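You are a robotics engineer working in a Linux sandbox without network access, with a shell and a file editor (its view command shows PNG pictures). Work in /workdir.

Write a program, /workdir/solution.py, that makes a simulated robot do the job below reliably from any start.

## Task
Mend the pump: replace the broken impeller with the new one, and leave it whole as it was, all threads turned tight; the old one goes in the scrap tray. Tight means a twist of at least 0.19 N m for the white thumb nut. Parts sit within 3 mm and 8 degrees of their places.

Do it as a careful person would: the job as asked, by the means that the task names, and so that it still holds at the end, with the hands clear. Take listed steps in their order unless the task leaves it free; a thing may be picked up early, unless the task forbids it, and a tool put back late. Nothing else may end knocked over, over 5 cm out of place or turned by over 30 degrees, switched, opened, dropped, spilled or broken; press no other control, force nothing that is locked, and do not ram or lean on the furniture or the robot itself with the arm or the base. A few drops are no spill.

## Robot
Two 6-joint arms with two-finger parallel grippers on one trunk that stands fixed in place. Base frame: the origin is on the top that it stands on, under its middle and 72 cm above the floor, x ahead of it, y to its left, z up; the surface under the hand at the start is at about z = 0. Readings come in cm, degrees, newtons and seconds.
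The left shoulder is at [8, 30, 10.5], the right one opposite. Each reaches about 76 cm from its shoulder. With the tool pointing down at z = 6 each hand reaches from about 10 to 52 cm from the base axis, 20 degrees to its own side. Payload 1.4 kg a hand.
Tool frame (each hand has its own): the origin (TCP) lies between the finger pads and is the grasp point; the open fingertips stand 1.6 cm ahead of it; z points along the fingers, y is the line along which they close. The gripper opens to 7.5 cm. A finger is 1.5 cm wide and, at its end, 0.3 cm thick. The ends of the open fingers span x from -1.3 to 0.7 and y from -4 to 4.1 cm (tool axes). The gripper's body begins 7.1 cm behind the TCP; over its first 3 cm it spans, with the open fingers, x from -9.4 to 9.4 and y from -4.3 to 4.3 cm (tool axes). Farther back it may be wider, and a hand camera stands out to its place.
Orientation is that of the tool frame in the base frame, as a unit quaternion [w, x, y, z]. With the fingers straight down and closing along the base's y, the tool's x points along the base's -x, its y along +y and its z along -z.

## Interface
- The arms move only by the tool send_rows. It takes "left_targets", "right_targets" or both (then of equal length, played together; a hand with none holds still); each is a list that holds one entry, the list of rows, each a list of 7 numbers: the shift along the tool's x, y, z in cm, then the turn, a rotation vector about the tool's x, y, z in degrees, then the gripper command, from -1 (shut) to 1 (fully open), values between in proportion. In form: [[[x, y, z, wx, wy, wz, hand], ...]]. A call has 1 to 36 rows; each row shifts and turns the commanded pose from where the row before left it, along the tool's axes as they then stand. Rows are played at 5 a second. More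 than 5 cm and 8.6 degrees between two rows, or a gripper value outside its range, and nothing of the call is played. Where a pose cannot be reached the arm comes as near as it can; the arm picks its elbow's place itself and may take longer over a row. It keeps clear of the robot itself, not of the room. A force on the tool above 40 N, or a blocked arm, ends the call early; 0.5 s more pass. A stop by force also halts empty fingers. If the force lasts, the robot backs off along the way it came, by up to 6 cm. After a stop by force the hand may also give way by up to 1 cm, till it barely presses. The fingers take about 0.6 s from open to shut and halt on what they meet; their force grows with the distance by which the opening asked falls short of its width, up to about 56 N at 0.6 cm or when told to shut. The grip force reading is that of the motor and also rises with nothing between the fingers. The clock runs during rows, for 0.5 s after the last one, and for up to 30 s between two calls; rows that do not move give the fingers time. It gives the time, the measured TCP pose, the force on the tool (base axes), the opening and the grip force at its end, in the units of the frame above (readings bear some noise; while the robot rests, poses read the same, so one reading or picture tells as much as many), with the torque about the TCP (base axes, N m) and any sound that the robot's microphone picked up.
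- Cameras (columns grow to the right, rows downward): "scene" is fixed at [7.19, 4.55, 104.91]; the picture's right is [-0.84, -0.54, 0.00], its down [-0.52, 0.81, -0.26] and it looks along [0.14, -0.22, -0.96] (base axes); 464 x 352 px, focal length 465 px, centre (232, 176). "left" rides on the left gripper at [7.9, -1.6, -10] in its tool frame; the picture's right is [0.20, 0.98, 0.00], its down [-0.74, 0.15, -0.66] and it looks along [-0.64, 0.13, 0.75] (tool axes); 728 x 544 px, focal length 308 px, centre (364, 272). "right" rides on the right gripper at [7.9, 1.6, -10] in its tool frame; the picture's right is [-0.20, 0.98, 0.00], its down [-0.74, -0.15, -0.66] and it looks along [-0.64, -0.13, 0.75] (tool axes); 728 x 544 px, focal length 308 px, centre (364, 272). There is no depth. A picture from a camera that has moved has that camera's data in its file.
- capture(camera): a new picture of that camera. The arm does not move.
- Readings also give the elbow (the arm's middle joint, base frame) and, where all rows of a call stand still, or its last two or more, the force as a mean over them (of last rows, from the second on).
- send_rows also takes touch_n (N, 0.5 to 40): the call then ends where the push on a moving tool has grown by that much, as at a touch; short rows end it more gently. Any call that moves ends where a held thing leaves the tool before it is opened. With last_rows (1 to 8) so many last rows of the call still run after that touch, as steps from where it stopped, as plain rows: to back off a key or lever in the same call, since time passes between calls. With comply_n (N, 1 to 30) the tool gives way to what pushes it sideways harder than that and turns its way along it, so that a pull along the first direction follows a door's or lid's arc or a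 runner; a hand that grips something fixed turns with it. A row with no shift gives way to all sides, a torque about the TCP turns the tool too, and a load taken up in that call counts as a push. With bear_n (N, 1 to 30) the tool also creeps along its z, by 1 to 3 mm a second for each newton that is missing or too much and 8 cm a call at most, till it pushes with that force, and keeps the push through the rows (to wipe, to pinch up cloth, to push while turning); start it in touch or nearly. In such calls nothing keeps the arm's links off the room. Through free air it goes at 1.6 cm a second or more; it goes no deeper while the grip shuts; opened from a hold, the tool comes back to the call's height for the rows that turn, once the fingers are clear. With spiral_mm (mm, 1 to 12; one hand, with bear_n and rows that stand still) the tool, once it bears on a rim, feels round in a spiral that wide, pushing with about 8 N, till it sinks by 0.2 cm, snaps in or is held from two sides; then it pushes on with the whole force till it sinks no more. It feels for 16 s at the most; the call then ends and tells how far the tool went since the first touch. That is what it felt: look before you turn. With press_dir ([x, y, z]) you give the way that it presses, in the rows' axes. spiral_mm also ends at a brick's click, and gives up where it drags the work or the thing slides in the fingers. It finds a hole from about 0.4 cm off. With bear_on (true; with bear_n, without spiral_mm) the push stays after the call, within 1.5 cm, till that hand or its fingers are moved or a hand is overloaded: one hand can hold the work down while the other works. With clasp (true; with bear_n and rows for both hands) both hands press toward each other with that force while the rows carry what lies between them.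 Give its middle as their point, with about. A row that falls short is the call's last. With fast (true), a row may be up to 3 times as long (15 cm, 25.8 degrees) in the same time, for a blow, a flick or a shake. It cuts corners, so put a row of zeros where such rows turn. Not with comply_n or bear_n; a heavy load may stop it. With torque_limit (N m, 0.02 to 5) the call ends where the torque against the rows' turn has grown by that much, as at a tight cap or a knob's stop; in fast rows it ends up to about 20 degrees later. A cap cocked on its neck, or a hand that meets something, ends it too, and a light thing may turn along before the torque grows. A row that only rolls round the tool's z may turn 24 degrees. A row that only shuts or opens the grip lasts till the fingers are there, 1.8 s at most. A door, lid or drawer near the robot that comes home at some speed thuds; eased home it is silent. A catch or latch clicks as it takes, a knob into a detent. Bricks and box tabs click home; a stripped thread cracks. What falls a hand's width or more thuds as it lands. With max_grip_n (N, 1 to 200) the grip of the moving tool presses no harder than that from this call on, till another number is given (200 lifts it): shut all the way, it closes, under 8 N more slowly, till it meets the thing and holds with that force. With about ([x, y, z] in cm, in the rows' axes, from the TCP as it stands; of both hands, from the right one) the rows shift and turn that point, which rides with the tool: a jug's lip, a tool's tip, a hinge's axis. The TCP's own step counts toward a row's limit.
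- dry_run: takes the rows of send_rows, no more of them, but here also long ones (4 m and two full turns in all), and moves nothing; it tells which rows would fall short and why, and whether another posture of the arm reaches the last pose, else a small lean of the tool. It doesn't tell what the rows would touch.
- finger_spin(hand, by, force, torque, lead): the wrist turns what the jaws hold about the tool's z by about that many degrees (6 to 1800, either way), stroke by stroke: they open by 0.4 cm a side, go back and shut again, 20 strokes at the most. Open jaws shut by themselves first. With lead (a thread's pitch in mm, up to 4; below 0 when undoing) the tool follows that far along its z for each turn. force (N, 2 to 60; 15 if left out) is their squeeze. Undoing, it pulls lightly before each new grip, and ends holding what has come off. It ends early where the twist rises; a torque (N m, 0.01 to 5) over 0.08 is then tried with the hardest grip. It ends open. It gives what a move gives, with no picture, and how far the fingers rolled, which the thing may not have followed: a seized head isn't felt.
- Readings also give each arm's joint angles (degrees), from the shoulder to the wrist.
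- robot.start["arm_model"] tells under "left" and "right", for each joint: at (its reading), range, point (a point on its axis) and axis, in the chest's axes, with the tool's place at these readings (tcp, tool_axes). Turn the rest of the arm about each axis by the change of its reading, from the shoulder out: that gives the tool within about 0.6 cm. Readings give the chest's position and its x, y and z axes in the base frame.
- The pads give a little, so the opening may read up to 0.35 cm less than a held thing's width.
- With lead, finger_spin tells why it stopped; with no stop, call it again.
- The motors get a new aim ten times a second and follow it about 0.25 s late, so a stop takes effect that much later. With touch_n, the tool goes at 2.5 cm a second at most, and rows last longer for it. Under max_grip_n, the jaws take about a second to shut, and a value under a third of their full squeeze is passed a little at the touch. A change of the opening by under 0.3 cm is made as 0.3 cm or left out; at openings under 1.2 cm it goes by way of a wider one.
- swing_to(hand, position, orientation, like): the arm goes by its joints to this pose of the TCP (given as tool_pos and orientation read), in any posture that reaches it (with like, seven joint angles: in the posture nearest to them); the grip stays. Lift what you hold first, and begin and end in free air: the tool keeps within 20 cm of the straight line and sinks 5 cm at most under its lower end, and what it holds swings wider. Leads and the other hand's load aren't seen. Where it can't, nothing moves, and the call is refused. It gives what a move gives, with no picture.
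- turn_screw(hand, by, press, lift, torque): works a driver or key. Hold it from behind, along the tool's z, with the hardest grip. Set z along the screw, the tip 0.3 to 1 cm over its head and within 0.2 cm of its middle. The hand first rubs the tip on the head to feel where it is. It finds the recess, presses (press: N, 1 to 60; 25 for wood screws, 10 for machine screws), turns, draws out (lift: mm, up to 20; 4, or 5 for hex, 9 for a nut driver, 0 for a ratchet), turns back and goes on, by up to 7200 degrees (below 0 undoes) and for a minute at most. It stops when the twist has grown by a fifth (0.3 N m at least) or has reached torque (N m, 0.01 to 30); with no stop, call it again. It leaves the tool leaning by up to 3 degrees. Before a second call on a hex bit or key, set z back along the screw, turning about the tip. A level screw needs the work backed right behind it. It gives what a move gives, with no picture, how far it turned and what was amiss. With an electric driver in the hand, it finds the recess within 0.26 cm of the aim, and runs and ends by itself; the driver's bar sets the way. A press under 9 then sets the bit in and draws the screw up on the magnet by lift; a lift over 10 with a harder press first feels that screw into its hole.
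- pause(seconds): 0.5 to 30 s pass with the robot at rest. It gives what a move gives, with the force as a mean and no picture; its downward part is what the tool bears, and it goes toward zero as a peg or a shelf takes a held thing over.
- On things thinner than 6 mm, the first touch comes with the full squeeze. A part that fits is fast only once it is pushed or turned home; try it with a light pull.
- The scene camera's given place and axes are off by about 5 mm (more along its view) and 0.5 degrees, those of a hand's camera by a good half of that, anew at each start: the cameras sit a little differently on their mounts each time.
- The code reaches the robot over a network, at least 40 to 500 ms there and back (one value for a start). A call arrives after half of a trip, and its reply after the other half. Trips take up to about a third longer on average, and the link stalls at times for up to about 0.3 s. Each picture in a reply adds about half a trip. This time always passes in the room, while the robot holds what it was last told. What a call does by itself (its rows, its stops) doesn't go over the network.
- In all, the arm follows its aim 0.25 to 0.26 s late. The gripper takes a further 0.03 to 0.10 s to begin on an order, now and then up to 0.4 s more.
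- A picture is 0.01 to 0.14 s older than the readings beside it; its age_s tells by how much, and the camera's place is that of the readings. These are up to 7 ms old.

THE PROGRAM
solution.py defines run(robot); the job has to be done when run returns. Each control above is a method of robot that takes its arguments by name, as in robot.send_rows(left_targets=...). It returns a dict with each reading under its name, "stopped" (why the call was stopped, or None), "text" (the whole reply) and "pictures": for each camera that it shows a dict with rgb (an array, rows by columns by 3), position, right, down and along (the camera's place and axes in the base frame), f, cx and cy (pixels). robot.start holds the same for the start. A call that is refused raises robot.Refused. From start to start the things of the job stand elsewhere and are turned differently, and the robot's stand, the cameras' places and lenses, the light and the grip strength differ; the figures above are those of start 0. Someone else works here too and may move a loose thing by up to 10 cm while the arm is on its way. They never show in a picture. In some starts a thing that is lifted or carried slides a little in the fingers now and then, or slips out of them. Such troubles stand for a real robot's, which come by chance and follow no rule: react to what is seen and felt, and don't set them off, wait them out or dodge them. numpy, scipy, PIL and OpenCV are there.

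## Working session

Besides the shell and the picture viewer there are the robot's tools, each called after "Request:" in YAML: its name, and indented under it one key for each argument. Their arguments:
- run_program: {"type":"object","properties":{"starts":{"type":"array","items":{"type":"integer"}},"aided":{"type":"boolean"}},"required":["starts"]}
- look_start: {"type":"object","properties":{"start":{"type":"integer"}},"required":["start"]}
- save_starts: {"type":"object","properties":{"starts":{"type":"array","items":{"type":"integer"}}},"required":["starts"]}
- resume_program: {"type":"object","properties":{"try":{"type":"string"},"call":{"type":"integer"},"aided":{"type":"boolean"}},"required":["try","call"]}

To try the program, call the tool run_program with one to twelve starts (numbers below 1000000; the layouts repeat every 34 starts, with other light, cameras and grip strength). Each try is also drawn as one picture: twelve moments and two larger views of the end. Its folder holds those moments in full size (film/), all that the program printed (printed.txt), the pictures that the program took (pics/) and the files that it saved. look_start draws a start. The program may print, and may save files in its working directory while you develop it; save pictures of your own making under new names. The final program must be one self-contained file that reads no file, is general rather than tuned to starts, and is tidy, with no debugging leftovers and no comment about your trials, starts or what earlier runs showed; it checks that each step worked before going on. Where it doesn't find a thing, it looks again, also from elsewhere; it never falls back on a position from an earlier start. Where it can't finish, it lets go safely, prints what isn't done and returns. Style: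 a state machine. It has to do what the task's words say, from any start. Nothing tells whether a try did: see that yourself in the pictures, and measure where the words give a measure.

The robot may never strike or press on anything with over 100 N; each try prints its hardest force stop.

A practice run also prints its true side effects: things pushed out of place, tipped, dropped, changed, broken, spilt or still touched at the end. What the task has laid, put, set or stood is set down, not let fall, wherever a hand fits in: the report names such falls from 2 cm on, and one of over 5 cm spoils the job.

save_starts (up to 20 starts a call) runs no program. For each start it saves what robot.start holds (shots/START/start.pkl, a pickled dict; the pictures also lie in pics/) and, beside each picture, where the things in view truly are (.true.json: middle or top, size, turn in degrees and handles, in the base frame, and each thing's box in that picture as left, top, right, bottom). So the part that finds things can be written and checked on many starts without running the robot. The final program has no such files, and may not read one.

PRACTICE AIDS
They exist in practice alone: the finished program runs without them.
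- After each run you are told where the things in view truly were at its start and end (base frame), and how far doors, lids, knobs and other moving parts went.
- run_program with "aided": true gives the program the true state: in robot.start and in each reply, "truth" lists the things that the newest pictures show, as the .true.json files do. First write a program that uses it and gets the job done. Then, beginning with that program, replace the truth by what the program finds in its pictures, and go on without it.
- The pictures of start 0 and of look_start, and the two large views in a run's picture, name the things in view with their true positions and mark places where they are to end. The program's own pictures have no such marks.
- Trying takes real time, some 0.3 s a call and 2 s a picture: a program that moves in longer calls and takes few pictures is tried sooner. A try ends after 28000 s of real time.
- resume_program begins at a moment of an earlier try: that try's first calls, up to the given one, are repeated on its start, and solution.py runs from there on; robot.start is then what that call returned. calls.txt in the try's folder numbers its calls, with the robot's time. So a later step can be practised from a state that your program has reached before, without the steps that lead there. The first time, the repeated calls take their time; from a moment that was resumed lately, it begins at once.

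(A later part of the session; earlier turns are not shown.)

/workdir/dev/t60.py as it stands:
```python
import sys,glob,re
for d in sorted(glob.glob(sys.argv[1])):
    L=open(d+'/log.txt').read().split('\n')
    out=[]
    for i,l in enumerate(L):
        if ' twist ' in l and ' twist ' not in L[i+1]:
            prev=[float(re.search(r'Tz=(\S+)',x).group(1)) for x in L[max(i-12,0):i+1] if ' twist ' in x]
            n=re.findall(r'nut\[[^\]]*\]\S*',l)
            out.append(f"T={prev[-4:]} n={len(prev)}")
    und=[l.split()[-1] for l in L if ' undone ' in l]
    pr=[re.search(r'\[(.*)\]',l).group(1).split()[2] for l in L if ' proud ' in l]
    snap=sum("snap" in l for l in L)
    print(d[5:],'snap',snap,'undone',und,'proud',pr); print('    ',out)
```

```bash
cd /workdir && n=$(grep -n "does not go home" runs/033_start470/log.txt | head -1| cut -d: -f1); sed -n "$((n-12)),$((n+22))p" runs/033_start470/log.txt | sed 's/body\[[^ ]* //; s/new\[[^ ]* //; s/cap\[[^ ]*//' | cut -c1-220; echo; n=$(grep -n "did not get thumb nut 2" runs/033_start475/log.txt | head -1| cut -d: -f1); sed -n "$((n-12)),$((n+8))p" runs/033_start475/log.txt | sed 's/body\[[^ ]* //; s/new\[[^ ]* //; s/cap\[[^ ]*//' | cut -c1-200; python3 dev/t60.py 'runs/033_start*' | cut -c1-200
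```

```text
  #273   firm (0.48, 0.5, array([ 0.03,  0.05, -0.15, -0.14, -0.15,  0.52]))
  #273 see pump 0.74 n=90 (25.30 -4.65 0.08 | 0.1 -0.2 -43.4) | cover[25.7,-4.2,11.9]y-46t1 
  #273 lined (array([ 0.05,  0.05,  1.84,  0.18, -0.33,  0.45]), 742.8)
  #278 sunk (array([ 0.07, -0.07,  1.28,  0.36, -0.15,  0.47]), array([ 1.7,  0.3, 12.4]))
  #279 t=753.7 press (25.17 -4.84 10.83 | -0.1 -0.5 56.6) lag=[ 0.34  0.02 -0.19] F=[-0.5 -2.9  6.6] Tz=0.09 gap=3.31   | cover[25.6,-4.3,11.5]y-46t1 
  #279 height 1.29
  #280 t=770.9 press (24.87 -4.91 10.51 | -0.9 -4.4 56.3) lag=[-0.08 -0.01 -0.32] F=[ 0.6 -6.8  6.8] Tz=0.06 gap=3.31  {'the right tool went since the first touch': [-0.26, -0.17, -0.29]} | cover[25.4,-4.5,11.2]y-47t5 
  #280 height 0.98
  #281 t=773.7 press (24.88 -4.91 10.49 | -1.0 -4.4 56.3) lag=[-0.09 -0.01 -0.32] F=[ 1.7 -4.4  9.1] Tz=0.18 gap=3.31   | cover[25.4,-4.4,11.2]y-46t5 
  #281 height 0.96
  #282 t=790.8 press (24.60 -5.20 10.40 | -6.6 -4.6 54.4) lag=[-0.1   0.16 -0.53] F=[ 3.4 -3.4  3.1] Tz=0.22 gap=3.31  {'the right tool went since the first touch': [-0.24, -0.08, -0.17]} | cover[25.3,-4.6,11.1]y-48t9 
  #282 height 0.87
fit_cover: the cover does not go home
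== back_off #282 t=790.8
  #283 t=793.0 drawn (24.50 -5.19 11.42 | -13.3 -6.5 52.7) lag=[ 0.25 -0.02 -0.16] F=[ 1.7 -3.6 -5.5] Tz=0.32 gap=3.31   | cover[25.1,-4.5,12.0]y-50t14 
== put_in_order #284 t=795.6
  #285 trim [-2.3   1.41  1.95 -7.61 -3.08 -2.57]
put_in_order: the right arm was held up on its way
== back_off #285 t=800.3
== put_in_order #286 t=802.3
  #288 see load 0.88 n=152 (39.50 -15.90 4.27 | 2.1 -6.3 -81.2) | cover[40.1,-15.9,6.6]y-80t7
  #288 slid (0.29, 0.71, array([ 0.18,  0.05, -0.12,  2.13, -5.88, -3.72]))
  #290 t=811.4 touch (38.98 -15.91 1.45 | -2.2 5.7 23.0) lag=[0. 0. 0.] F=[-1.5 -1.1 -0.2] Tz=0.0 gap=3.31 stopped in row 13 (right hand): the force on the tool changed by as mu  | cover[40.1,-15.8,2.1]y-80t0
  #292 see cover 0.91 n=195 (39.28 -15.87 -0.08 | -0.1 -0.2 -81.1) | cover[40.1,-15.8,2.1]y-80t0
== fit_cover #292 t=814.1
  #295 see cover 0.93 n=190 (39.27 -15.92 -0.17 | -0.1 0.0 -81.2) | cover[40.1,-15.8,2.1]y-80t0
  #297 see cover 0.90 n=162 (39.18 -15.85 -0.13 | -0.1 0.0 -81.0) | cover[40.1,-15.8,2.1]y-80t0
  #299 t=826.2 shut (39.13 -15.92 1.35 | -0.1 -0.0 23.0) lag=[ 0.14 -0.08 -0.28] F=[2.5 1.5 5.2] Tz=-0.03 gap=3.31   | cover[40.1,-15.8,2.1]y-80t0
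  #302 see load 0.84 n=153 (38.03 -13.85 9.83 | -0.1 0.3 -76.6) | cover[38.8,-13.7,12.0]y-76t0
  #302   firm (0.71, 0.71, array([ 0.  , -0.01,  0.03, -0.08,  0.05,  0.07]))
  #304 see load 0.90 n=153 (25.47 -4.64 13.03 | -0.3 -0.6 -43.8) | cover[25.7,-4.1,15.1]y-43t1 
  #304   firm (0.74, 0.75, array([ 0.  , -0.01,  0.03, -0.11, -0.11,  0.01]))
  #304 see pump 0.89 n=130 (25.40 -4.68 0.12 | 0.3 -0.2 -43.4) | cover[25.7,-4.1,15.1]y-43t1 
  #308 see load 0.90 n=153 (25.45 -4.76 10.13 | -0.3 -0.3 -43.4) | cover[25.7,-4.1,12.2]y-42t1 
  #308   firm (0.73, 0.73, array([ 0.  , -0.  ,  0.03, -0.1 , -0.08,  0.02]))

  #443   firm (0.58, 0.59, array([-0.03,  0.01,  0.04,  0.01, -0.01,  0.  ]))
  #443 see pump 0.73 n=233 (35.94 -15.80 -0.06 | 0.5 0.3 -82.8) | cover[36.9,-15.9,10.0]y-83t0 
  #443 lined (array([-0.19, -0.08,  1.17, -0.38,  1.08,  0.52]), 1057.4)
  #447 sunk (array([-0.2 , -0.04,  0.68, -0.22,  2.22,  0.52]), array([-1.2, -1.2, 11.4]))
  #448 t=1065.9 press (32.77 -11.75 9.47 | -2.3 -1.1 96.1) lag=[ 0.55 -0.   -0.17] F=[-2.  -2.3  4.3] Tz=-0.01 gap=2.35   | nut[32.6,-11.6,9.8]y-99t0
  #448 height 0.73
  #449 t=1083.3 press (32.82 -11.84 9.15 | -5.3 0.1 95.1) lag=[ 0.09  0.06 -0.3 ] F=[-6.3 -1.  10.2] Tz=-0.02 gap=2.35  {'the right tool went since the first touch': [0.01, 0.06, -0.28]} | nut[32.6,-1
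  #449 height 0.41
  #450 t=1086.4 started (32.51 -11.56 9.01 | -0.5 7.2 -22.1) lag=[ 0.27 -0.49 -0.44] F=[-4.8 -7.3  9.5] Tz=0.04 gap=2.35   | nut[32.6,-11.6,9.8]y144t0
  #451 t=1088.4 pull (32.55 -11.53 9.16 | -0.7 7.5 -23.0) lag=[ 0.18 -0.57  0.14] F=[-7.3 -5.5 -6.4] Tz=0.01 gap=2.35   | nut[32.6,-11.6,9.8]y143t0
  #454 see pump 0.60 n=204 (35.66 -16.15 -0.37 | -0.1 1.3 -82.9) | cover[37.0,-15.8,10.0]y-83t0 
  #456 t=1101.8 stroke (32.49 -12.54 9.96 | -3.3 2.1 -61.0) lag=[ 0.23  0.67 -1.02] F=[-3.1 -3.5 27.9] Tz=0.08 gap=0.0   | nut[32.6,-11.6,9.8]y21t0
screw_on_nut: the fingers did not get thumb nut 2
== back_off #456 t=1101.8
== put_in_order #458 t=1105.1
  #461 see pump 0.68 n=263 (35.92 -15.92 -0.02 | 0.4 0.7 -83.2) | cover[37.0,-15.8,10.0]y-83t0 
  #462 see pump 0.68 n=263 (35.91 -15.92 -0.02 | 0.4 0.7 -83.2) | cover[37.0,-15.8,10.0]y-83t0 
  #462 see seated 0.97 n=60 (32.78 -11.66 8.99 | -0.0 -0.1 -83.2) | nut[32.6,-11.6,9.8]y20t0
  #462 proud [-0.01 -0.01  0.52  0.06 -0.01 -0.  ]
== screw_on_nut #462 t=1110.4
  #465 see pump 0.68 n=291 (35.90 -15.91 -0.00 | 0.3 0.6 -83.2) | cover[37.0,-15.8,10.0]y-83t0 
033_start415 snap 1 undone ['0', '19', '0'] proud ['0.03', '0.', '0.01', '0.06', '0.07', '0.02']
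     ['T=[0.41] n=1', 'T=[0.43] n=1', 'T=[0.41] n=1']
033_start443 snap 1 undone [] proud ['0.04', '0.03', '-0.01']
     []
033_start450 snap 0 undone [] proud []
     []
033_start455 snap 0 undone [] proud ['0.02']
     []
033_start459 snap 1 undone ['0', '21', '13'] proud ['-0.', '0.', '-0.01', '0.', '0.05', '-0.01']
     ['T=[0.45] n=1', 'T=[0.34, 0.39, 0.4, 0.46] n=4', 'T=[0.42] n=1']
033_start462 snap 1 undone ['0', '17'] proud ['0.07', '0.03', '-0.01', '0.03', '0.02']
     ['T=[0.31, 0.32, 0.39, 0.44] n=4', 'T=[0.31, 0.35, 0.4, 0.46] n=5']
033_start467 snap 1 undone ['0', '23', '6'] proud ['-0.01', '0.01', '-0.', '0.01', '0.05', '0.02']
     ['T=[0.4, 0.42] n=2', 'T=[0.43] n=1', 'T=[0.43] n=1']
033_start469 snap 1 undone ['0'] proud ['0.03', '0.04', '0.', '-0.02']
     ['T=[0.37, 0.42] n=2']
033_start470 snap 1 undone ['0', '13', '0'] proud ['0.01', '0.03', '-0.02', '0.02', '0.05', '0.04']
     ['T=[0.42] n=1', 'T=[0.44] n=1', 'T=[0.37, 0.48] n=2']
033_start471 snap 1 undone ['0', '0', '0'] proud ['0.08', '0.04', '0.01', '-0.04', '-0.02', '0.02']
     ['T=[0.45] n=1', 'T=[0.43] n=1', 'T=[0.43] n=1']
033_start473 snap 1 undone ['8', '0', '13'] proud ['-0.04', '0.02', '-0.01', '0.07', '0.04', '0.06']
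     ['T=[0.4, 0.43] n=2', 'T=[0.36, 0.42] n=2', 'T=[0.43] n=1']
033_start475 snap 1 undone ['0', '111'] proud ['0.04', '0.02', '-0.01', '-0.05', '0.52', '0.']
     ['T=[0.35, 0.41] n=2', 'T=[0.35, 0.43] n=2']
```

```bash
cd /workdir; ls; cat build.sh; wc -l src/*.py; ls runs | tail -20; sed -n 1,40p dev/mock.py
```

```text
build.sh
dev
old
pics
runs
shots
solution.py
src
start0
#!/bin/bash
# ./build.sh            -> final solution.py (log lines stripped)
# ./build.sh x1 x2 ...  -> dev solution.py (core + hook + dev files)
cd /workdir
cat src/*.py > dev/core.py
cat dev/core.py dev/hook.py > dev/lib.py
if [ $# -gt 0 ]; then cat dev/lib.py > solution.py; for f in "$@"; do cat dev/$f.py >> solution.py; done
else grep -vE '^\s*log\(' dev/core.py | python3 -c "import sys;print(sys.stdin.read().rstrip())" > solution.py; fi
python3 -c "import ast;ast.parse(open('solution.py').read())"
   118 src/a_geometry.py
   356 src/b_vision.py
   101 src/c_shapes.py
   240 src/d_arm.py
   301 src/e_bench.py
   263 src/f1_mover.py
   300 src/f2_handler.py
   429 src/f3_fitter.py
   258 src/g_job.py
  2366 total
032_start459
032_start462
032_start467
032_start469
032_start470
032_start471
032_start473
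032_start475
033_start415
033_start443
033_start450
033_start455
033_start459
033_start462
033_start467
033_start469
033_start470
033_start471
033_start473
033_start475
"""Offline control-flow check: perfect arm, perfect vision, crude contacts. usage: mock.py layouts..."""
import sys,os,io,time,traceback,contextlib
from t16 import *
import lib
lib.KEEP[0]=False; lib.checkpoint=lambda *a,**k:None
_log=[]; ROUTES=[]
def mlog(tag,x=None,*a):
    if isinstance(x,Exception) and not isinstance(x,Trouble): traceback.print_exc()
    if tag=='route': ROUTES.append((x[0],x[1])+((np.round(x[2]).tolist(),) if x[1] else ()))
    _log.append((tag,x.state.__name__ if type(x).__name__=='Job' else ''))
lib.log=mlog
class Mock:
    Refused=type("Refused",(Exception,),{})
    def __init__(s,i,tight=True):
        s.start=mk(i).start; s.r=dict(s.start); s.t=0; s.n=0; s.tight=tight; s.held=False; s.notes=[]; s.minapart=99; s.minshelf=99
    def bind(s,job):
        s.job=job; s.W={w.arm.side:w for w in job.workers}; s.T={k:w.arm.read.copy() for k,w in s.W.items()}; s.J={k:w.arm.joints.copy() for k,w in s.W.items()}
    def capture(s,camera):
        p=dict(s.start['pictures'][camera]); s.t+=0.6; s.n+=1
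        if camera!='scene':
            C=s.T[camera]@s.W[camera].arm.given_mount; p.update(position=C[:3,3],right=C[:3,0],down=C[:3,1],along=C[:3,2])
        return dict(s.r,pictures={camera:p})
    def send_rows(s,**k):
        side='left' if 'left_targets' in k else 'right'; rows=k[side+'_targets'][0]; w=s.W[side]; a=w.arm; b=s.job.bench; T=s.T[side]; s.n+=1
        assert 1<=len(rows)<=36; m=3 if k.get('fast') else 1; stop=None; r={x:v for x,v in s.r.items() if 'out of reach' not in x}; gap=r[side+'_finger_gap']
        tq=0; F=np.zeros(3)
        for row in rows:
            if norm(row[:3])>5*m or norm(row[3:6])>8.6*m: raise s.Refused('row too long')
            N=T@pose(row[:3],row[3:6]); j=a.solve(N); s.t+=0.2
            if j is None or np.minimum(j-a.limits[:,0],a.limits[:,1]-j).min()<0: r['out of reach']=1; s.notes.append(f'OOR {s.job.state.__name__} {side} {f6(N)} {j}'); break
            up=(N-T)[2,3]; P=w.load
            if P and k.get('touch_n') and up<0 and P.lowest(N@P.held)<b.floor((N@P.held)[:2,3]): stop='touch'; break
            T=N; s.J[side]=j; o=s.W['left' if side=='right' else 'right']
            if b.shelf is not None and not w.arm.chain(j)[0][2,2]>-0.6: 
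                sr=b.shelf_room(a.body(j))
                if sr<s.minshelf: s.minshelf=sr; s.where=[f.name for f in traceback.extract_stack()[-7:-3]]+[f6(T),int(np.argmin(np.linalg.norm(np.maximum(b.shelf-a.body(j)[:,:3],0),axis=1)-a.body(j)[:,3]))]
            s.minapart=min(s.minapart,apart(a.body(j),o.arm.body(s.J[o.arm.side])))
            want=(row[6]+1)*3.75
            near=[p for p in b.parts if p is P or (p.fitted or p.place is not None) and norm(apply(b.pump@p.seat if p.fitted else p.place,(0,0,p.hold))-(T@inv(LEANING))[:3,3])<1.2] if b.pump is not None else []
            gap=max([want]+[p.width for p in near])
```

```bash
cd /workdir; ./build.sh xa; (timeout 560 python3 dev/mock.py $(seq 0 16) > /tmp/m1.txt 2>&1 &) ; timeout 560 python3 dev/mock.py $(seq 17 33) > /tmp/m2.txt 2>&1; sleep 10; cut -c1-200 /tmp/m1.txt /tmp/m2.txt | head -80
```

```text
0 sim 1079s calls 442 cpu 15s apart 2.3 shelf 3.0 The pump is mended. |  []  [] []
1 sim 1158s calls 479 cpu 17s apart 2.6 shelf 1.9 The pump is mended. |  [] ['use', 'park', 'stand_by', 'glide', '(30.14 24.12 14.50 | 0.6 0.3 -0.5)', 10] [] []
2 sim 1218s calls 512 cpu 24s apart 2.6 shelf 3.3 The pump is mended. |  []  [] []
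3 sim 1136s calls 465 cpu 18s apart 2.3 shelf 2.1 The pump is mended. |  [] ['use', 'park', 'stand_by', 'glide', '(30.10 24.06 14.50 | 0.7 0.3 -0.6)', 9] [] []
4 sim 1105s calls 451 cpu 33s apart 2.8 shelf 2.4 The pump is mended. |  []  [] []
5 sim 1173s calls 482 cpu 18s apart 2.6 shelf 2.1 The pump is mended. |  [] ['use', 'park', 'stand_by', 'glide', '(30.09 24.14 14.50 | 0.5 0.2 -0.3)', 10] [] []
6 sim 1162s calls 481 cpu 18s apart 2.3 shelf 1.2 The pump is mended. |  [] ['use', 'park', 'stand_by', 'glide', '(30.16 24.13 14.50 | 0.6 0.5 -0.5)', 10] [] []
7 sim 1075s calls 440 cpu 15s apart 2.4 shelf 3.0 The pump is mended. |  []  [] []
8 sim 1087s calls 452 cpu 22s apart 3.2 shelf 2.7 The pump is mended. |  []  [] []
9 sim 1168s calls 476 cpu 17s apart 2.8 shelf 0.7 The pump is mended. |  [] ['use', 'park', 'stand_by', 'glide', '(30.08 24.12 14.50 | 0.5 0.2 -0.5)', 10] [] []
10 sim 1142s calls 467 cpu 18s apart 2.5 shelf 1.0 The pump is mended. |  [] ['use', 'park', 'stand_by', 'glide', '(30.15 24.13 14.50 | 0.6 0.3 -0.5)', 9] [] []
11 sim 1071s calls 440 cpu 15s apart 2.2 shelf 3.4 The pump is mended. |  []  [] []
12 sim 1133s calls 466 cpu 17s apart 2.5 shelf 2.2 The pump is mended. |  [] ['lay_down', 'hold_over', 'travel', 'glide', '(24.53 13.54 9.48 | -2.4 14.8 9.0)', 12] [] []
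13 sim 1137s calls 464 cpu 18s apart 2.4 shelf 2.5 The pump is mended. |  []  [] []
14 sim 1140s calls 467 cpu 18s apart 2.4 shelf 2.2 The pump is mended. |  [] ['use', 'park', 'stand_by', 'glide', '(30.13 24.08 14.50 | 0.7 0.3 -0.6)', 9] [] []
15 sim 1096s calls 449 cpu 32s apart 2.2 shelf 2.7 The pump is mended. |  []  [] []
17 sim 1099s calls 452 cpu 21s apart 3.2 shelf 2.3 The pump is mended. |  []  [] []
18 sim 1157s calls 477 cpu 17s apart 2.7 shelf 3.6 The pump is mended. |  []  [] []
19 sim 1130s calls 464 cpu 20s apart 3.0 shelf 3.2 The pump is mended. |  []  [] []
20 sim 1138s calls 466 cpu 18s apart 2.5 shelf 3.5 The pump is mended. |  []  [] []
21 sim 1136s calls 464 cpu 18s apart 2.6 shelf 2.9 The pump is mended. |  []  [] []
22 sim 1177s calls 484 cpu 18s apart 2.3 shelf 2.1 The pump is mended. |  [] ['use', 'park', 'stand_by', 'glide', '(39.95 29.59 14.50 | 0.5 0.5 0.5)', 14] [] []
23 sim 1134s calls 464 cpu 18s apart 2.6 shelf 3.2 The pump is mended. |  []  [] []
24 sim 1139s calls 467 cpu 17s apart 2.2 shelf 1.8 The pump is mended. |  [] ['use', 'park', 'stand_by', 'glide', '(30.10 24.15 14.50 | 0.5 0.3 -0.7)', 10] [] []
25 sim 1125s calls 463 cpu 17s apart 2.5 shelf 3.2 The pump is mended. |  []  [] []
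26 sim 1098s calls 452 cpu 22s apart 1.8 shelf 3.6 The pump is mended. |  []  [] []
27 sim 1141s calls 465 cpu 18s apart 2.6 shelf 1.4 The pump is mended. |  [] ['use', 'park', 'stand_by', 'glide', '(30.10 24.17 14.50 | 0.5 0.3 -0.6)', 10] [] []
28 sim 1145s calls 467 cpu 19s apart 2.4 shelf 2.5 The pump is mended. |  []  [] []
29 sim 1145s calls 465 cpu 17s apart 2.6 shelf 1.6 The pump is mended. |  [] ['use', 'park', 'stand_by', 'glide', '(30.07 24.14 14.50 | 0.6 0.2 -0.3)', 10] [] []
30 sim 1095s calls 453 cpu 22s apart 3.2 shelf 2.9 The pump is mended. |  []  [] []
31 sim 1147s calls 465 cpu 18s apart 2.3 shelf 1.7 The pump is mended. |  [] ['use', 'park', 'stand_by', 'glide', '(30.11 24.19 14.50 | 0.5 0.3 -0.3)', 10] [] []
32 sim 1150s calls 470 cpu 17s apart 2.4 shelf 2.3 The pump is mended. |  []  [] []
33 sim 1075s calls 443 cpu 16s apart 2.1 shelf 2.9 The pump is mended. |  []  [] []
```

```bash
cd /workdir; ./build.sh xa; cp -r src old/src_run034; cat dev/xa.py; tail -5 /tmp/m1.txt | cut -c1-120
```

```text
import sys as _sys
def run(robot):
    _out=_sys.stdout; f=open('log.txt','w')
    class Tee:
        def write(s,t): f.write(t); f.flush(); s.buf+=t; *L,s.buf=s.buf.split('\n'); [_out.write(l[:200]+'\n') for l in L if not l.startswith(('  ','=='))]
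        def flush(s): pass
    t=_sys.stdout=Tee(); t.buf=''
    robot=_SPY[0]=Spy(robot); job=None
    if 'BLOBS' in globals() and robot.start['clock']>1:
        key=min(BLOBS,key=lambda c:abs(c-robot.start['clock'])); job=restore(robot,BLOBS[key]); B=Bench()
        for p,q in zip(job.bench.parts,B.parts):
            for k,v in vars(q).items():
                if k not in ('fitted','berth','place','held','gripped','lost','fallen','undone','proud','period') or not hasattr(p,k): setattr(p,k,v)
        for p,q in ((job.bench.scrap,B.scrap),(job.bench.spares,B.spares)): p.height,p.coloured=q.height,q.coloured
        upgrade(job)
    job=job or Job(robot)
    if 'TRIES' in globals(): Job.TRIES=TRIES
    try: experiment(job,robot) if 'experiment' in globals() else job.run()
    finally: _sys.stdout=_out
11 sim 1071s calls 440 cpu 15s apart 2.2 shelf 3.4 The pump is mended. |  []  [] []
12 sim 1133s calls 466 cpu 17s apart 2.5 shelf 2.2 The pump is mended. |  [] ['lay_down', 'hold_over', 'travel', 'glide'
13 sim 1137s calls 464 cpu 18s apart 2.4 shelf 2.5 The pump is mended. |  []  [] []
14 sim 1140s calls 467 cpu 18s apart 2.4 shelf 2.2 The pump is mended. |  [] ['use', 'park', 'stand_by', 'glide', '(30.1
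15 sim 1096s calls 449 cpu 32s apart 2.2 shelf 2.7 The pump is mended. |  []  [] []
```

Request:
run_program:
  starts: [1022,1024,1029,1032,1036,1039,1042,1045,1047,1050,1052,1053]

```text
start 1022: the program ran to its end; ended at 1338 s after 593 calls; force stops 0; side effects: none; picture: runs/034_start1022/film.png
truly, at the start (base frame, cm): drain pump body middle [14.9, 2.3, 5.2], turned -85.0 degrees; new impeller middle [23.6, 34.0, 1.9], turned -91.0 degrees; grey pump cover middle [16.0, 2.4, 10.0], turned -85.0 degrees; orange shaft cap middle [14.9, 2.3, 10.3], turned -85.0 degrees; white thumb nut middle [20.3, 2.7, 9.2], turned -85.0 degrees; white thumb nut middle [11.8, 6.7, 9.2], turned -85.0 degrees; white thumb nut middle [12.6, -2.6, 9.2], turned -85.0 degrees; scrap tray top [25.0, -21.9, 0.4], turned -102.0 degrees; scrap tray middle [25.0, -21.9, 1.3], turned -102.0 degrees; blue spares tray middle [23.6, 34.0, 0.6], turned -91.0 degrees; pump leaflet middle [57.6, 4.4, 13.3], turned -99.0 degrees
truly, at the end (base frame, cm): drain pump body middle [14.9, 2.3, 5.2], turned -86.0 degrees; grey pump cover middle [15.9, 2.4, 10.0], turned -86.0 degrees; orange shaft cap middle [14.9, 2.3, 10.3], turned -88.0 degrees; white thumb nut middle [20.3, 2.6, 9.2], turned -105.0 degrees; white thumb nut middle [11.9, 6.8, 9.2], turned -51.0 degrees; white thumb nut middle [12.5, -2.6, 9.2], turned -24.0 degrees; broken impeller middle [24.8, -21.5, 1.9], turned -74.0 degrees; scrap tray top [25.0, -21.9, 0.4], turned -102.0 degrees; blue spares tray middle [23.6, 34.0, 0.6], turned -91.0 degrees; scrap tray middle [25.0, -21.9, 1.3], turned -102.0 degrees
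screw_on_nut: the thumb nut 3 slipped out of the fingers
The pump is mended.

start 1024: the program ran to its end; ended at 1324 s after 445 calls; force stops 0; side effects: none; picture: runs/034_start1024/film.png
truly, at the start (base frame, cm): drain pump body middle [23.1, -13.9, 5.2], turned -132.0 degrees; new impeller middle [25.8, 14.2, 1.9], turned -107.0 degrees; grey pump cover middle [23.9, -14.6, 10.0], turned -132.0 degrees; white thumb nut middle [27.1, -17.5, 9.2], turned -132.0 degrees; white thumb nut middle [24.3, -8.6, 9.2], turned -132.0 degrees; white thumb nut middle [18.0, -15.5, 9.2], turned -132.0 degrees; scrap tray top [23.9, -41.5, 0.4], turned -112.0 degrees; blue spares tray middle [25.8, 14.2, 0.6], turned -107.0 degrees; pump leaflet middle [57.5, -15.8, 13.3], turned -86.0 degrees; scrap tray middle [23.9, -41.5, 1.3], turned -112.0 degrees
truly, at the end (base frame, cm): drain pump body middle [23.0, -14.1, 5.2], turned -132.0 degrees; grey pump cover middle [23.8, -14.9, 10.0], turned -133.0 degrees; white thumb nut middle [27.0, -17.7, 9.2], turned 176.0 degrees; white thumb nut middle [24.2, -8.8, 9.2], turned -13.0 degrees; white thumb nut middle [17.9, -15.7, 9.2], turned -154.0 degrees; broken impeller middle [25.6, -41.7, 1.9], turned 154.0 degrees; scrap tray top [23.9, -41.5, 0.4], turned -112.0 degrees; scrap tray middle [23.9, -41.5, 1.3], turned -112.0 degrees; blue spares tray middle [25.8, 14.2, 0.6], turned -107.0 degrees; pump leaflet middle [57.5, -15.8, 13.3], turned -86.0 degrees
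The pump is mended.

start 1029: the program ran to its end; ended at 3410 s after 1782 calls; force stops 0; side effects: none; picture: runs/034_start1029/film.png
truly, at the start (base frame, cm): drain pump body middle [19.3, -3.6, 5.2], turned -120.0 degrees; new impeller middle [25.1, 22.3, 1.9], turned -88.0 degrees; grey pump cover middle [20.2, -4.2, 10.0], turned -120.0 degrees; orange shaft cap middle [19.3, -3.6, 10.3], turned -120.0 degrees; white thumb nut middle [23.9, -6.3, 9.2], turned -120.0 degrees; white thumb nut middle [19.2, 1.8, 9.2], turned -120.0 degrees; white thumb nut middle [14.6, -6.4, 9.2], turned -120.0 degrees; scrap tray top [25.1, -32.2, 0.4], turned -74.0 degrees; blue spares tray middle [25.1, 22.3, 0.6], turned -88.0 degrees; scrap tray middle [25.1, -32.2, 1.3], turned -74.0 degrees; pump leaflet middle [58.3, -4.8, 13.3], turned -93.0 degrees
truly, at the end (base frame, cm): drain pump body middle [19.4, -3.7, 5.2], turned -119.0 degrees; new impeller middle [19.5, -3.8, 8.0], turned -63.0 degrees; grey pump cover middle [20.3, -4.3, 10.0], turned -119.0 degrees; orange shaft cap middle [19.4, -3.7, 10.3], turned -120.0 degrees; white thumb nut middle [24.2, -6.3, 9.2], turned -163.0 degrees; white thumb nut middle [31.6, -11.7, 0.8], turned -101.0 degrees; white thumb nut middle [36.0, 4.9, 0.8], turned -144.0 degrees; broken impeller middle [25.2, -32.0, 1.9], turned -127.0 degrees; scrap tray top [25.1, -32.2, 0.4], turned -74.0 degrees; scrap tray middle [25.1, -32.2, 1.3], turned -74.0 degrees; blue spares tray middle [25.1, 22.3, 0.6], turned -88.0 degrees
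fit_new_impeller: the new impeller does not go on
fit_new_impeller: the right hand is held up
fit_new_impeller: the right hand is held up
fit_new_impeller: the new impeller does not go home
fit_new_impeller: the right hand is held up
fit_new_impeller: the right hand is held up
screw_on_nut: thumb nut 2 does not take its thread
screw_on_nut: the fingers did not get thumb nut 2
put_in_order: the right arm was held up on its way
put_in_order: the right arm was held up on its way
screw_on_nut: thumb nut 2 does not take its thread
screw_on_nut: thumb nut 2 does not take its thread
screw_on_nut: thumb nut 2 does not take its thread
Stopped at screw_on_nut. Not done: thumb nut 2, thumb nut 3.

start 1032: the program ran to its end; ended at 1361 s after 592 calls; force stops 0; side effects: none; picture: runs/034_start1032/film.png
truly, at the start (base frame, cm): drain pump body middle [32.4, -14.6, 5.2], turned -112.0 degrees; new impeller middle [24.9, 13.6, 1.9], turned -84.0 degrees; grey pump cover middle [33.4, -15.0, 10.0], turned -112.0 degrees; orange shaft cap middle [32.4, -14.6, 10.3], turned -112.0 degrees; white thumb nut middle [37.4, -16.7, 9.2], turned -112.0 degrees; white thumb nut middle [31.6, -9.3, 9.2], turned -112.0 degrees; white thumb nut middle [28.1, -17.9, 9.2], turned -112.0 degrees; scrap tray top [25.0, -41.9, 0.4], turned -79.0 degrees; blue spares tray middle [24.9, 13.6, 0.6], turned -84.0 degrees; pump leaflet middle [56.5, -14.6, 13.3], turned -84.0 degrees; scrap tray middle [25.0, -41.9, 1.3], turned -79.0 degrees
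truly, at the end (base frame, cm): drain pump body middle [31.8, -14.4, 5.2], turned -112.0 degrees; new impeller middle [31.8, -14.5, 8.0], turned -110.0 degrees; grey pump cover middle [32.8, -14.9, 10.0], turned -112.0 degrees; orange shaft cap middle [31.8, -14.4, 10.3], turned -113.0 degrees; white thumb nut middle [36.8, -16.5, 9.2], turned -66.0 degrees; white thumb nut middle [31.0, -9.1, 9.2], turned -83.0 degrees; white thumb nut middle [27.5, -17.7, 9.2], turned -149.0 degrees; broken impeller middle [25.0, -42.0, 1.9], turned -173.0 degrees; scrap tray middle [25.0, -41.9, 1.3], turned -79.0 degrees; blue spares tray middle [24.9, 13.6, 0.6], turned -84.0 degrees; pump leaflet middle [56.5, -14.6, 13.3], turned -84.0 degrees
screw_on_nut: the fingers did not get thumb nut 2
screw_on_nut: the fingers did not get thumb nut 2
screw_on_nut: the fingers did not get thumb nut 2
The pump is mended.

start 1036: the program ran to its end; ended at 1047 s after 436 calls; force stops 0; side effects: none; picture: runs/034_start1036/film.png
truly, at the start (base frame, cm): drain pump body middle [30.2, -11.6, 5.2], turned -125.0 degrees; new impeller middle [25.5, 13.7, 1.9], turned -91.0 degrees; grey pump cover middle [31.1, -12.3, 10.0], turned -125.0 degrees; white thumb nut middle [34.7, -14.7, 9.2], turned -125.0 degrees; white thumb nut middle [30.7, -6.3, 9.2], turned -125.0 degrees; white thumb nut middle [25.4, -13.9, 9.2], turned -125.0 degrees; scrap tray top [22.6, -40.6, 0.4], turned -100.0 degrees; blue spares tray middle [25.5, 13.7, 0.6], turned -91.0 degrees; pump leaflet middle [57.0, -14.8, 13.3], turned -101.0 degrees; scrap tray middle [22.6, -40.6, 1.3], turned -100.0 degrees
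truly, at the end (base frame, cm): drain pump body middle [30.1, -11.6, 5.2], turned -124.0 degrees; grey pump cover middle [30.9, -12.2, 10.0], turned -125.0 degrees; white thumb nut middle [34.6, -14.7, 9.2], turned -158.0 degrees; white thumb nut middle [30.5, -6.3, 9.2], turned -73.0 degrees; white thumb nut middle [25.2, -14.0, 9.2], turned -151.0 degrees; broken impeller middle [22.7, -38.8, 1.9], turned -130.0 degrees; scrap tray top [22.6, -40.6, 0.4], turned -100.0 degrees; scrap tray middle [22.6, -40.6, 1.3], turned -100.0 degrees; blue spares tray middle [25.5, 13.7, 0.6], turned -91.0 degrees; pump leaflet middle [57.0, -14.8, 13.3], turned -101.0 degrees
The pump is mended.

start 1039: the program ran to its end; ended at 1258 s after 489 calls; force stops 0; side effects: none; picture: runs/034_start1039/film.png
truly, at the start (base frame, cm): drain pump body middle [22.6, -17.3, 5.2], turned -24.0 degrees; new impeller middle [24.4, 14.2, 1.9], turned -105.0 degrees; grey pump cover middle [23.0, -16.3, 10.0], turned -24.0 degrees; white thumb nut middle [24.7, -12.4, 9.2], turned -24.0 degrees; white thumb nut middle [17.2, -17.9, 9.2], turned -24.0 degrees; white thumb nut middle [25.8, -21.7, 9.2], turned -24.0 degrees; scrap tray top [22.3, -40.5, 0.4], turned -90.0 degrees; blue spares tray middle [24.4, 14.2, 0.6], turned -105.0 degrees; scrap tray middle [22.3, -40.5, 1.3], turned -90.0 degrees; pump leaflet middle [58.3, -11.9, 13.3], turned -95.0 degrees
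truly, at the end (base frame, cm): drain pump body middle [20.2, -18.6, 5.2], turned -31.0 degrees; grey pump cover middle [20.8, -17.5, 10.0], turned -31.0 degrees; orange shaft cap middle [20.2, -18.6, 10.3], turned -42.0 degrees; white thumb nut middle [23.0, -13.9, 9.2], turned -69.0 degrees; white thumb nut middle [14.8, -18.5, 9.2], turned 111.0 degrees; white thumb nut middle [22.8, -23.3, 9.2], turned -63.0 degrees; broken impeller middle [22.6, -39.4, 1.9], turned -52.0 degrees; scrap tray top [22.3, -40.5, 0.4], turned -90.0 degrees; scrap tray middle [22.3, -40.5, 1.3], turned -90.0 degrees; blue spares tray middle [24.4, 14.2, 0.6], turned -105.0 degrees; pump leaflet middle [58.3, -11.9, 13.3], turned -95.0 degrees
screw_on_nut: the thumb nut 2 is not where it was
The pump is mended.

start 1042: the program ran to its end; ended at 1010 s after 419 calls; force stops 0; side effects: none; picture: runs/034_start1042/film.png
truly, at the start (base frame, cm): drain pump body middle [18.1, -3.3, 5.2], turned -57.0 degrees; new impeller middle [26.1, 27.1, 1.9], turned -90.0 degrees; grey pump cover middle [19.0, -2.7, 10.0], turned -57.0 degrees; orange shaft cap middle [18.1, -3.3, 10.3], turned -57.0 degrees; white thumb nut middle [22.6, -0.3, 9.2], turned -57.0 degrees; white thumb nut middle [13.2, -0.8, 9.2], turned -57.0 degrees; white thumb nut middle [18.4, -8.7, 9.2], turned -57.0 degrees; scrap tray top [23.3, -23.6, 0.4], turned -93.0 degrees; blue spares tray middle [26.1, 27.1, 0.6], turned -90.0 degrees; scrap tray middle [23.3, -23.6, 1.3], turned -93.0 degrees; pump leaflet middle [56.2, -0.7, 13.3], turned -94.0 degrees
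truly, at the end (base frame, cm): drain pump body middle [18.2, -3.3, 5.2], turned -56.0 degrees; new impeller middle [18.2, -3.3, 8.0], turned -58.0 degrees; grey pump cover middle [19.2, -2.6, 10.0], turned -56.0 degrees; orange shaft cap middle [18.2, -3.3, 10.3], turned -59.0 degrees; white thumb nut middle [22.7, -0.3, 9.8], turned -134.0 degrees; white thumb nut middle [37.3, -16.2, 0.8], turned -153.0 degrees; white thumb nut middle [16.2, 12.0, 0.8], turned -175.0 degrees; broken impeller middle [23.0, -23.1, 1.9], turned -39.0 degrees; scrap tray top [23.3, -23.6, 0.4], turned -93.0 degrees; blue spares tray middle [26.1, 27.1, 0.6], turned -90.0 degrees; scrap tray middle [23.3, -23.6, 1.3], turned -93.0 degrees
screw_on_nut: the fingers did not get thumb nut 1
screw_on_nut: the fingers did not get thumb nut 1
screw_on_nut: the fingers did not get thumb nut 1
screw_on_nut: the fingers did not get thumb nut 1
screw_on_nut: the fingers did not get thumb nut 1
screw_on_nut: the fingers did not get thumb nut 1
screw_on_nut: the fingers did not get thumb nut 1
Stopped at screw_on_nut. Not done: thumb nut 1, thumb nut 2, thumb nut 3.

start 1045: the program ran to its end; ended at 1506 s after 571 calls; force stops 0; side effects: none; picture: runs/034_start1045/film.png
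truly, at the start (base frame, cm): drain pump body middle [27.3, -12.8, 5.2], turned -90.0 degrees; new impeller middle [24.1, 13.9, 1.9], turned -106.0 degrees; grey pump cover middle [28.4, -12.8, 10.0], turned -90.0 degrees; white thumb nut middle [32.7, -12.8, 9.2], turned -90.0 degrees; white thumb nut middle [24.6, -8.1, 9.2], turned -90.0 degrees; white thumb nut middle [24.7, -17.5, 9.2], turned -90.0 degrees; scrap tray top [22.3, -40.5, 0.4], turned -60.0 degrees; blue spares tray middle [24.1, 13.9, 0.6], turned -106.0 degrees; scrap tray middle [22.3, -40.5, 1.3], turned -60.0 degrees; pump leaflet middle [59.7, -13.1, 13.3], turned -94.0 degrees
truly, at the end (base frame, cm): drain pump body middle [27.2, -12.7, 5.2], turned -90.0 degrees; new impeller middle [27.2, -12.7, 8.0], turned -155.0 degrees; grey pump cover middle [28.3, -12.7, 10.0], turned -91.0 degrees; white thumb nut middle [32.6, -12.7, 9.2], turned 127.0 degrees; white thumb nut middle [24.5, -8.0, 9.2], turned -117.0 degrees; white thumb nut middle [24.5, -17.4, 9.2], turned -123.0 degrees; broken impeller middle [21.8, -39.7, 1.9], turned -100.0 degrees; scrap tray top [22.3, -40.5, 0.4], turned -60.0 degrees; scrap tray middle [22.3, -40.5, 1.3], turned -60.0 degrees; blue spares tray middle [24.1, 13.9, 0.6], turned -106.0 degrees; pump leaflet middle [59.7, -13.1, 13.3], turned -94.0 degrees
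screw_on_nut: the thumb nut 1 is not where it was
screw_on_nut: the fingers did not get the thumb nut 1
screw_on_nut: the fingers did not get thumb nut 1
screw_on_nut: the fingers did not get thumb nut 2
The pump is mended.

start 1047: the program ran to its end; ended at 1198 s after 495 calls; force stops 0; side effects: none; picture: runs/034_start1047/film.png
truly, at the start (base frame, cm): drain pump body middle [26.1, -7.8, 5.2], turned -44.0 degrees; new impeller middle [26.2, 24.4, 1.9], turned -97.0 degrees; grey pump cover middle [26.9, -7.0, 10.0], turned -44.0 degrees; orange shaft cap middle [26.1, -7.8, 10.3], turned -44.0 degrees; white thumb nut middle [29.8, -3.9, 9.2], turned -44.0 degrees; white thumb nut middle [20.9, -6.5, 9.2], turned -44.0 degrees; white thumb nut middle [27.6, -12.9, 9.2], turned -44.0 degrees; scrap tray top [22.9, -31.5, 0.4], turned -97.0 degrees; blue spares tray middle [26.2, 24.4, 0.6], turned -97.0 degrees; scrap tray middle [22.9, -31.5, 1.3], turned -97.0 degrees; pump leaflet middle [59.2, -4.9, 13.3], turned -90.0 degrees
truly, at the end (base frame, cm): drain pump body middle [25.6, -8.4, 5.2], turned -39.0 degrees; new impeller middle [25.6, -8.4, 8.0], turned -98.0 degrees; grey pump cover middle [26.3, -7.6, 10.0], turned -39.0 degrees; orange shaft cap middle [25.6, -8.4, 10.3], turned -40.0 degrees; white thumb nut middle [29.0, -4.2, 9.2], turned -73.0 degrees; white thumb nut middle [20.2, -7.6, 9.2], turned -90.0 degrees; white thumb nut middle [27.5, -13.4, 9.2], turned -82.0 degrees; broken impeller middle [22.8, -30.1, 1.9], turned -30.0 degrees; scrap tray top [22.9, -31.5, 0.4], turned -97.0 degrees; scrap tray middle [22.9, -31.5, 1.3], turned -97.0 degrees; blue spares tray middle [26.2, 24.4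, 0.6], turned -97.0 degrees
screw_on_nut: the fingers did not get thumb nut 3
The pump is mended.

start 1050: the program ran to its end; ended at 1280 s after 473 calls; force stops 0; side effects: none; picture: runs/034_start1050/film.png
truly, at the start (base frame, cm): drain pump body middle [30.4, 18.2, 5.2], turned -27.0 degrees; new impeller middle [23.7, 43.4, 1.9], turned -85.0 degrees; grey pump cover middle [30.9, 19.2, 10.0], turned -27.0 degrees; orange shaft cap middle [30.4, 18.2, 10.3], turned -27.0 degrees; white thumb nut middle [32.9, 23.0, 9.2], turned -27.0 degrees; white thumb nut middle [25.0, 18.0, 9.2], turned -27.0 degrees; white thumb nut middle [33.3, 13.7, 9.2], turned -27.0 degrees; scrap tray top [24.4, -9.6, 0.4], turned -88.0 degrees; pump leaflet middle [57.4, 14.1, 13.3], turned -92.0 degrees; blue spares tray middle [23.7, 43.4, 0.6], turned -85.0 degrees; scrap tray middle [24.4, -9.6, 1.3], turned -88.0 degrees
truly, at the end (base frame, cm): drain pump body middle [29.7, 18.6, 5.2], turned -26.0 degrees; grey pump cover middle [30.2, 19.6, 10.0], turned -26.0 degrees; orange shaft cap middle [29.7, 18.6, 10.3], turned -28.0 degrees; white thumb nut middle [32.1, 23.5, 9.2], turned -50.0 degrees; white thumb nut middle [24.3, 18.3, 9.2], turned -33.0 degrees; white thumb nut middle [32.7, 14.1, 9.2], turned -43.0 degrees; broken impeller middle [24.5, -9.4, 1.9], turned -66.0 degrees; scrap tray top [24.4, -9.6, 0.4], turned -88.0 degrees; blue spares tray middle [23.7, 43.4, 0.6], turned -85.0 degrees; scrap tray middle [24.4, -9.6, 1.3], turned -88.0 degrees; pump leaflet middle [57.4, 14.1, 13.3], turned -92.0 degrees
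The pump is mended.

start 1052: the program ran to its end; ended at 1862 s after 832 calls; force stops 1, the hardest at 61 N; side effects: none; picture: runs/034_start1052/film.png
truly, at the start (base frame, cm): drain pump body middle [18.7, -9.8, 5.2], turned -146.0 degrees; new impeller middle [25.3, 14.6, 1.9], turned -102.0 degrees; grey pump cover middle [19.3, -10.7, 10.0], turned -146.0 degrees; orange shaft cap middle [18.7, -9.8, 10.3], turned -146.0 degrees; white thumb nut middle [21.7, -14.2, 9.2], turned -146.0 degrees; white thumb nut middle [21.0, -4.9, 9.2], turned -146.0 degrees; white thumb nut middle [13.3, -10.2, 9.2], turned -146.0 degrees; scrap tray top [23.9, -41.1, 0.4], turned -86.0 degrees; blue spares tray middle [25.3, 14.6, 0.6], turned -102.0 degrees; scrap tray middle [23.9, -41.1, 1.3], turned -86.0 degrees; pump leaflet middle [58.6, -13.4, 13.3], turned -87.0 degrees
truly, at the end (base frame, cm): drain pump body middle [18.8, -9.8, 5.2], turned -148.0 degrees; new impeller middle [18.8, -9.8, 8.0], turned -148.0 degrees; grey pump cover middle [19.5, -10.7, 10.0], turned -148.0 degrees; orange shaft cap middle [18.8, -9.8, 10.3], turned -147.0 degrees; white thumb nut middle [21.7, -14.4, 9.2], turned 162.0 degrees; white thumb nut middle [21.4, -5.0, 9.2], turned -171.0 degrees; white thumb nut middle [13.4, -10.0, 9.2], turned -67.0 degrees; broken impeller middle [23.3, -39.8, 1.9], turned 166.0 degrees; scrap tray middle [23.9, -41.1, 1.3], turned -86.0 degrees; blue spares tray middle [25.3, 14.6, 0.6], turned -102.0 degrees; pump leaflet middle [58.6, -13.4, 13.3], turned -87.0 degrees
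screw_on_nut: the thumb nut 3 slipped out of the fingers
screw_on_nut: the fingers did not get thumb nut 3
screw_on_nut: the fingers did not get thumb nut 3
screw_on_nut: the fingers did not get thumb nut 3
screw_on_nut: the right arm was stopped: stopped in row 2 (right hand): the force on the tool passed its limit at 61 N (the readings are from after the stop); the commanded pose is now the measured on
screw_on_nut: thumb nut 3 does not take its thread
The pump is mended.

start 1053: the program ran to its end; ended at 1257 s after 496 calls; force stops 0; side effects: none; picture: runs/034_start1053/film.png
truly, at the start (base frame, cm): drain pump body middle [35.8, -16.1, 5.2], turned -84.0 degrees; new impeller middle [23.3, 13.3, 1.9], turned -94.0 degrees; grey pump cover middle [36.9, -16.0, 10.0], turned -84.0 degrees; orange shaft cap middle [35.8, -16.1, 10.3], turned -84.0 degrees; white thumb nut middle [41.1, -15.6, 9.2], turned -84.0 degrees; white thumb nut middle [32.6, -11.7, 9.2], turned -84.0 degrees; white thumb nut middle [33.5, -21.0, 9.2], turned -84.0 degrees; blue spares tray middle [23.3, 13.3, 0.6], turned -94.0 degrees; pump leaflet middle [56.5, -13.6, 13.3], turned -95.0 degrees; scrap tray middle [23.1, -39.4, 1.3], turned -125.0 degrees
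truly, at the end (base frame, cm): drain pump body middle [35.5, -16.1, 5.2], turned -83.0 degrees; grey pump cover middle [36.5, -16.1, 10.0], turned -83.0 degrees; orange shaft cap middle [35.5, -16.1, 10.3], turned -82.0 degrees; white thumb nut middle [40.8, -15.4, 9.2], turned -67.0 degrees; white thumb nut middle [32.2, -11.8, 9.2], turned -121.0 degrees; white thumb nut middle [33.4, -21.1, 9.2], turned -36.0 degrees; broken impeller middle [23.2, -39.1, 1.9], turned -100.0 degrees; scrap tray top [23.1, -39.4, 0.4], turned -125.0 degrees; scrap tray middle [23.1, -39.4, 1.3], turned -125.0 degrees; blue spares tray middle [23.3, 13.3, 0.6], turned -94.0 degrees; pump leaflet middle [56.5, -13.6, 13.3], turned -95.0 degrees
screw_on_nut: the fingers did not get thumb nut 1
The pump is mended.
```

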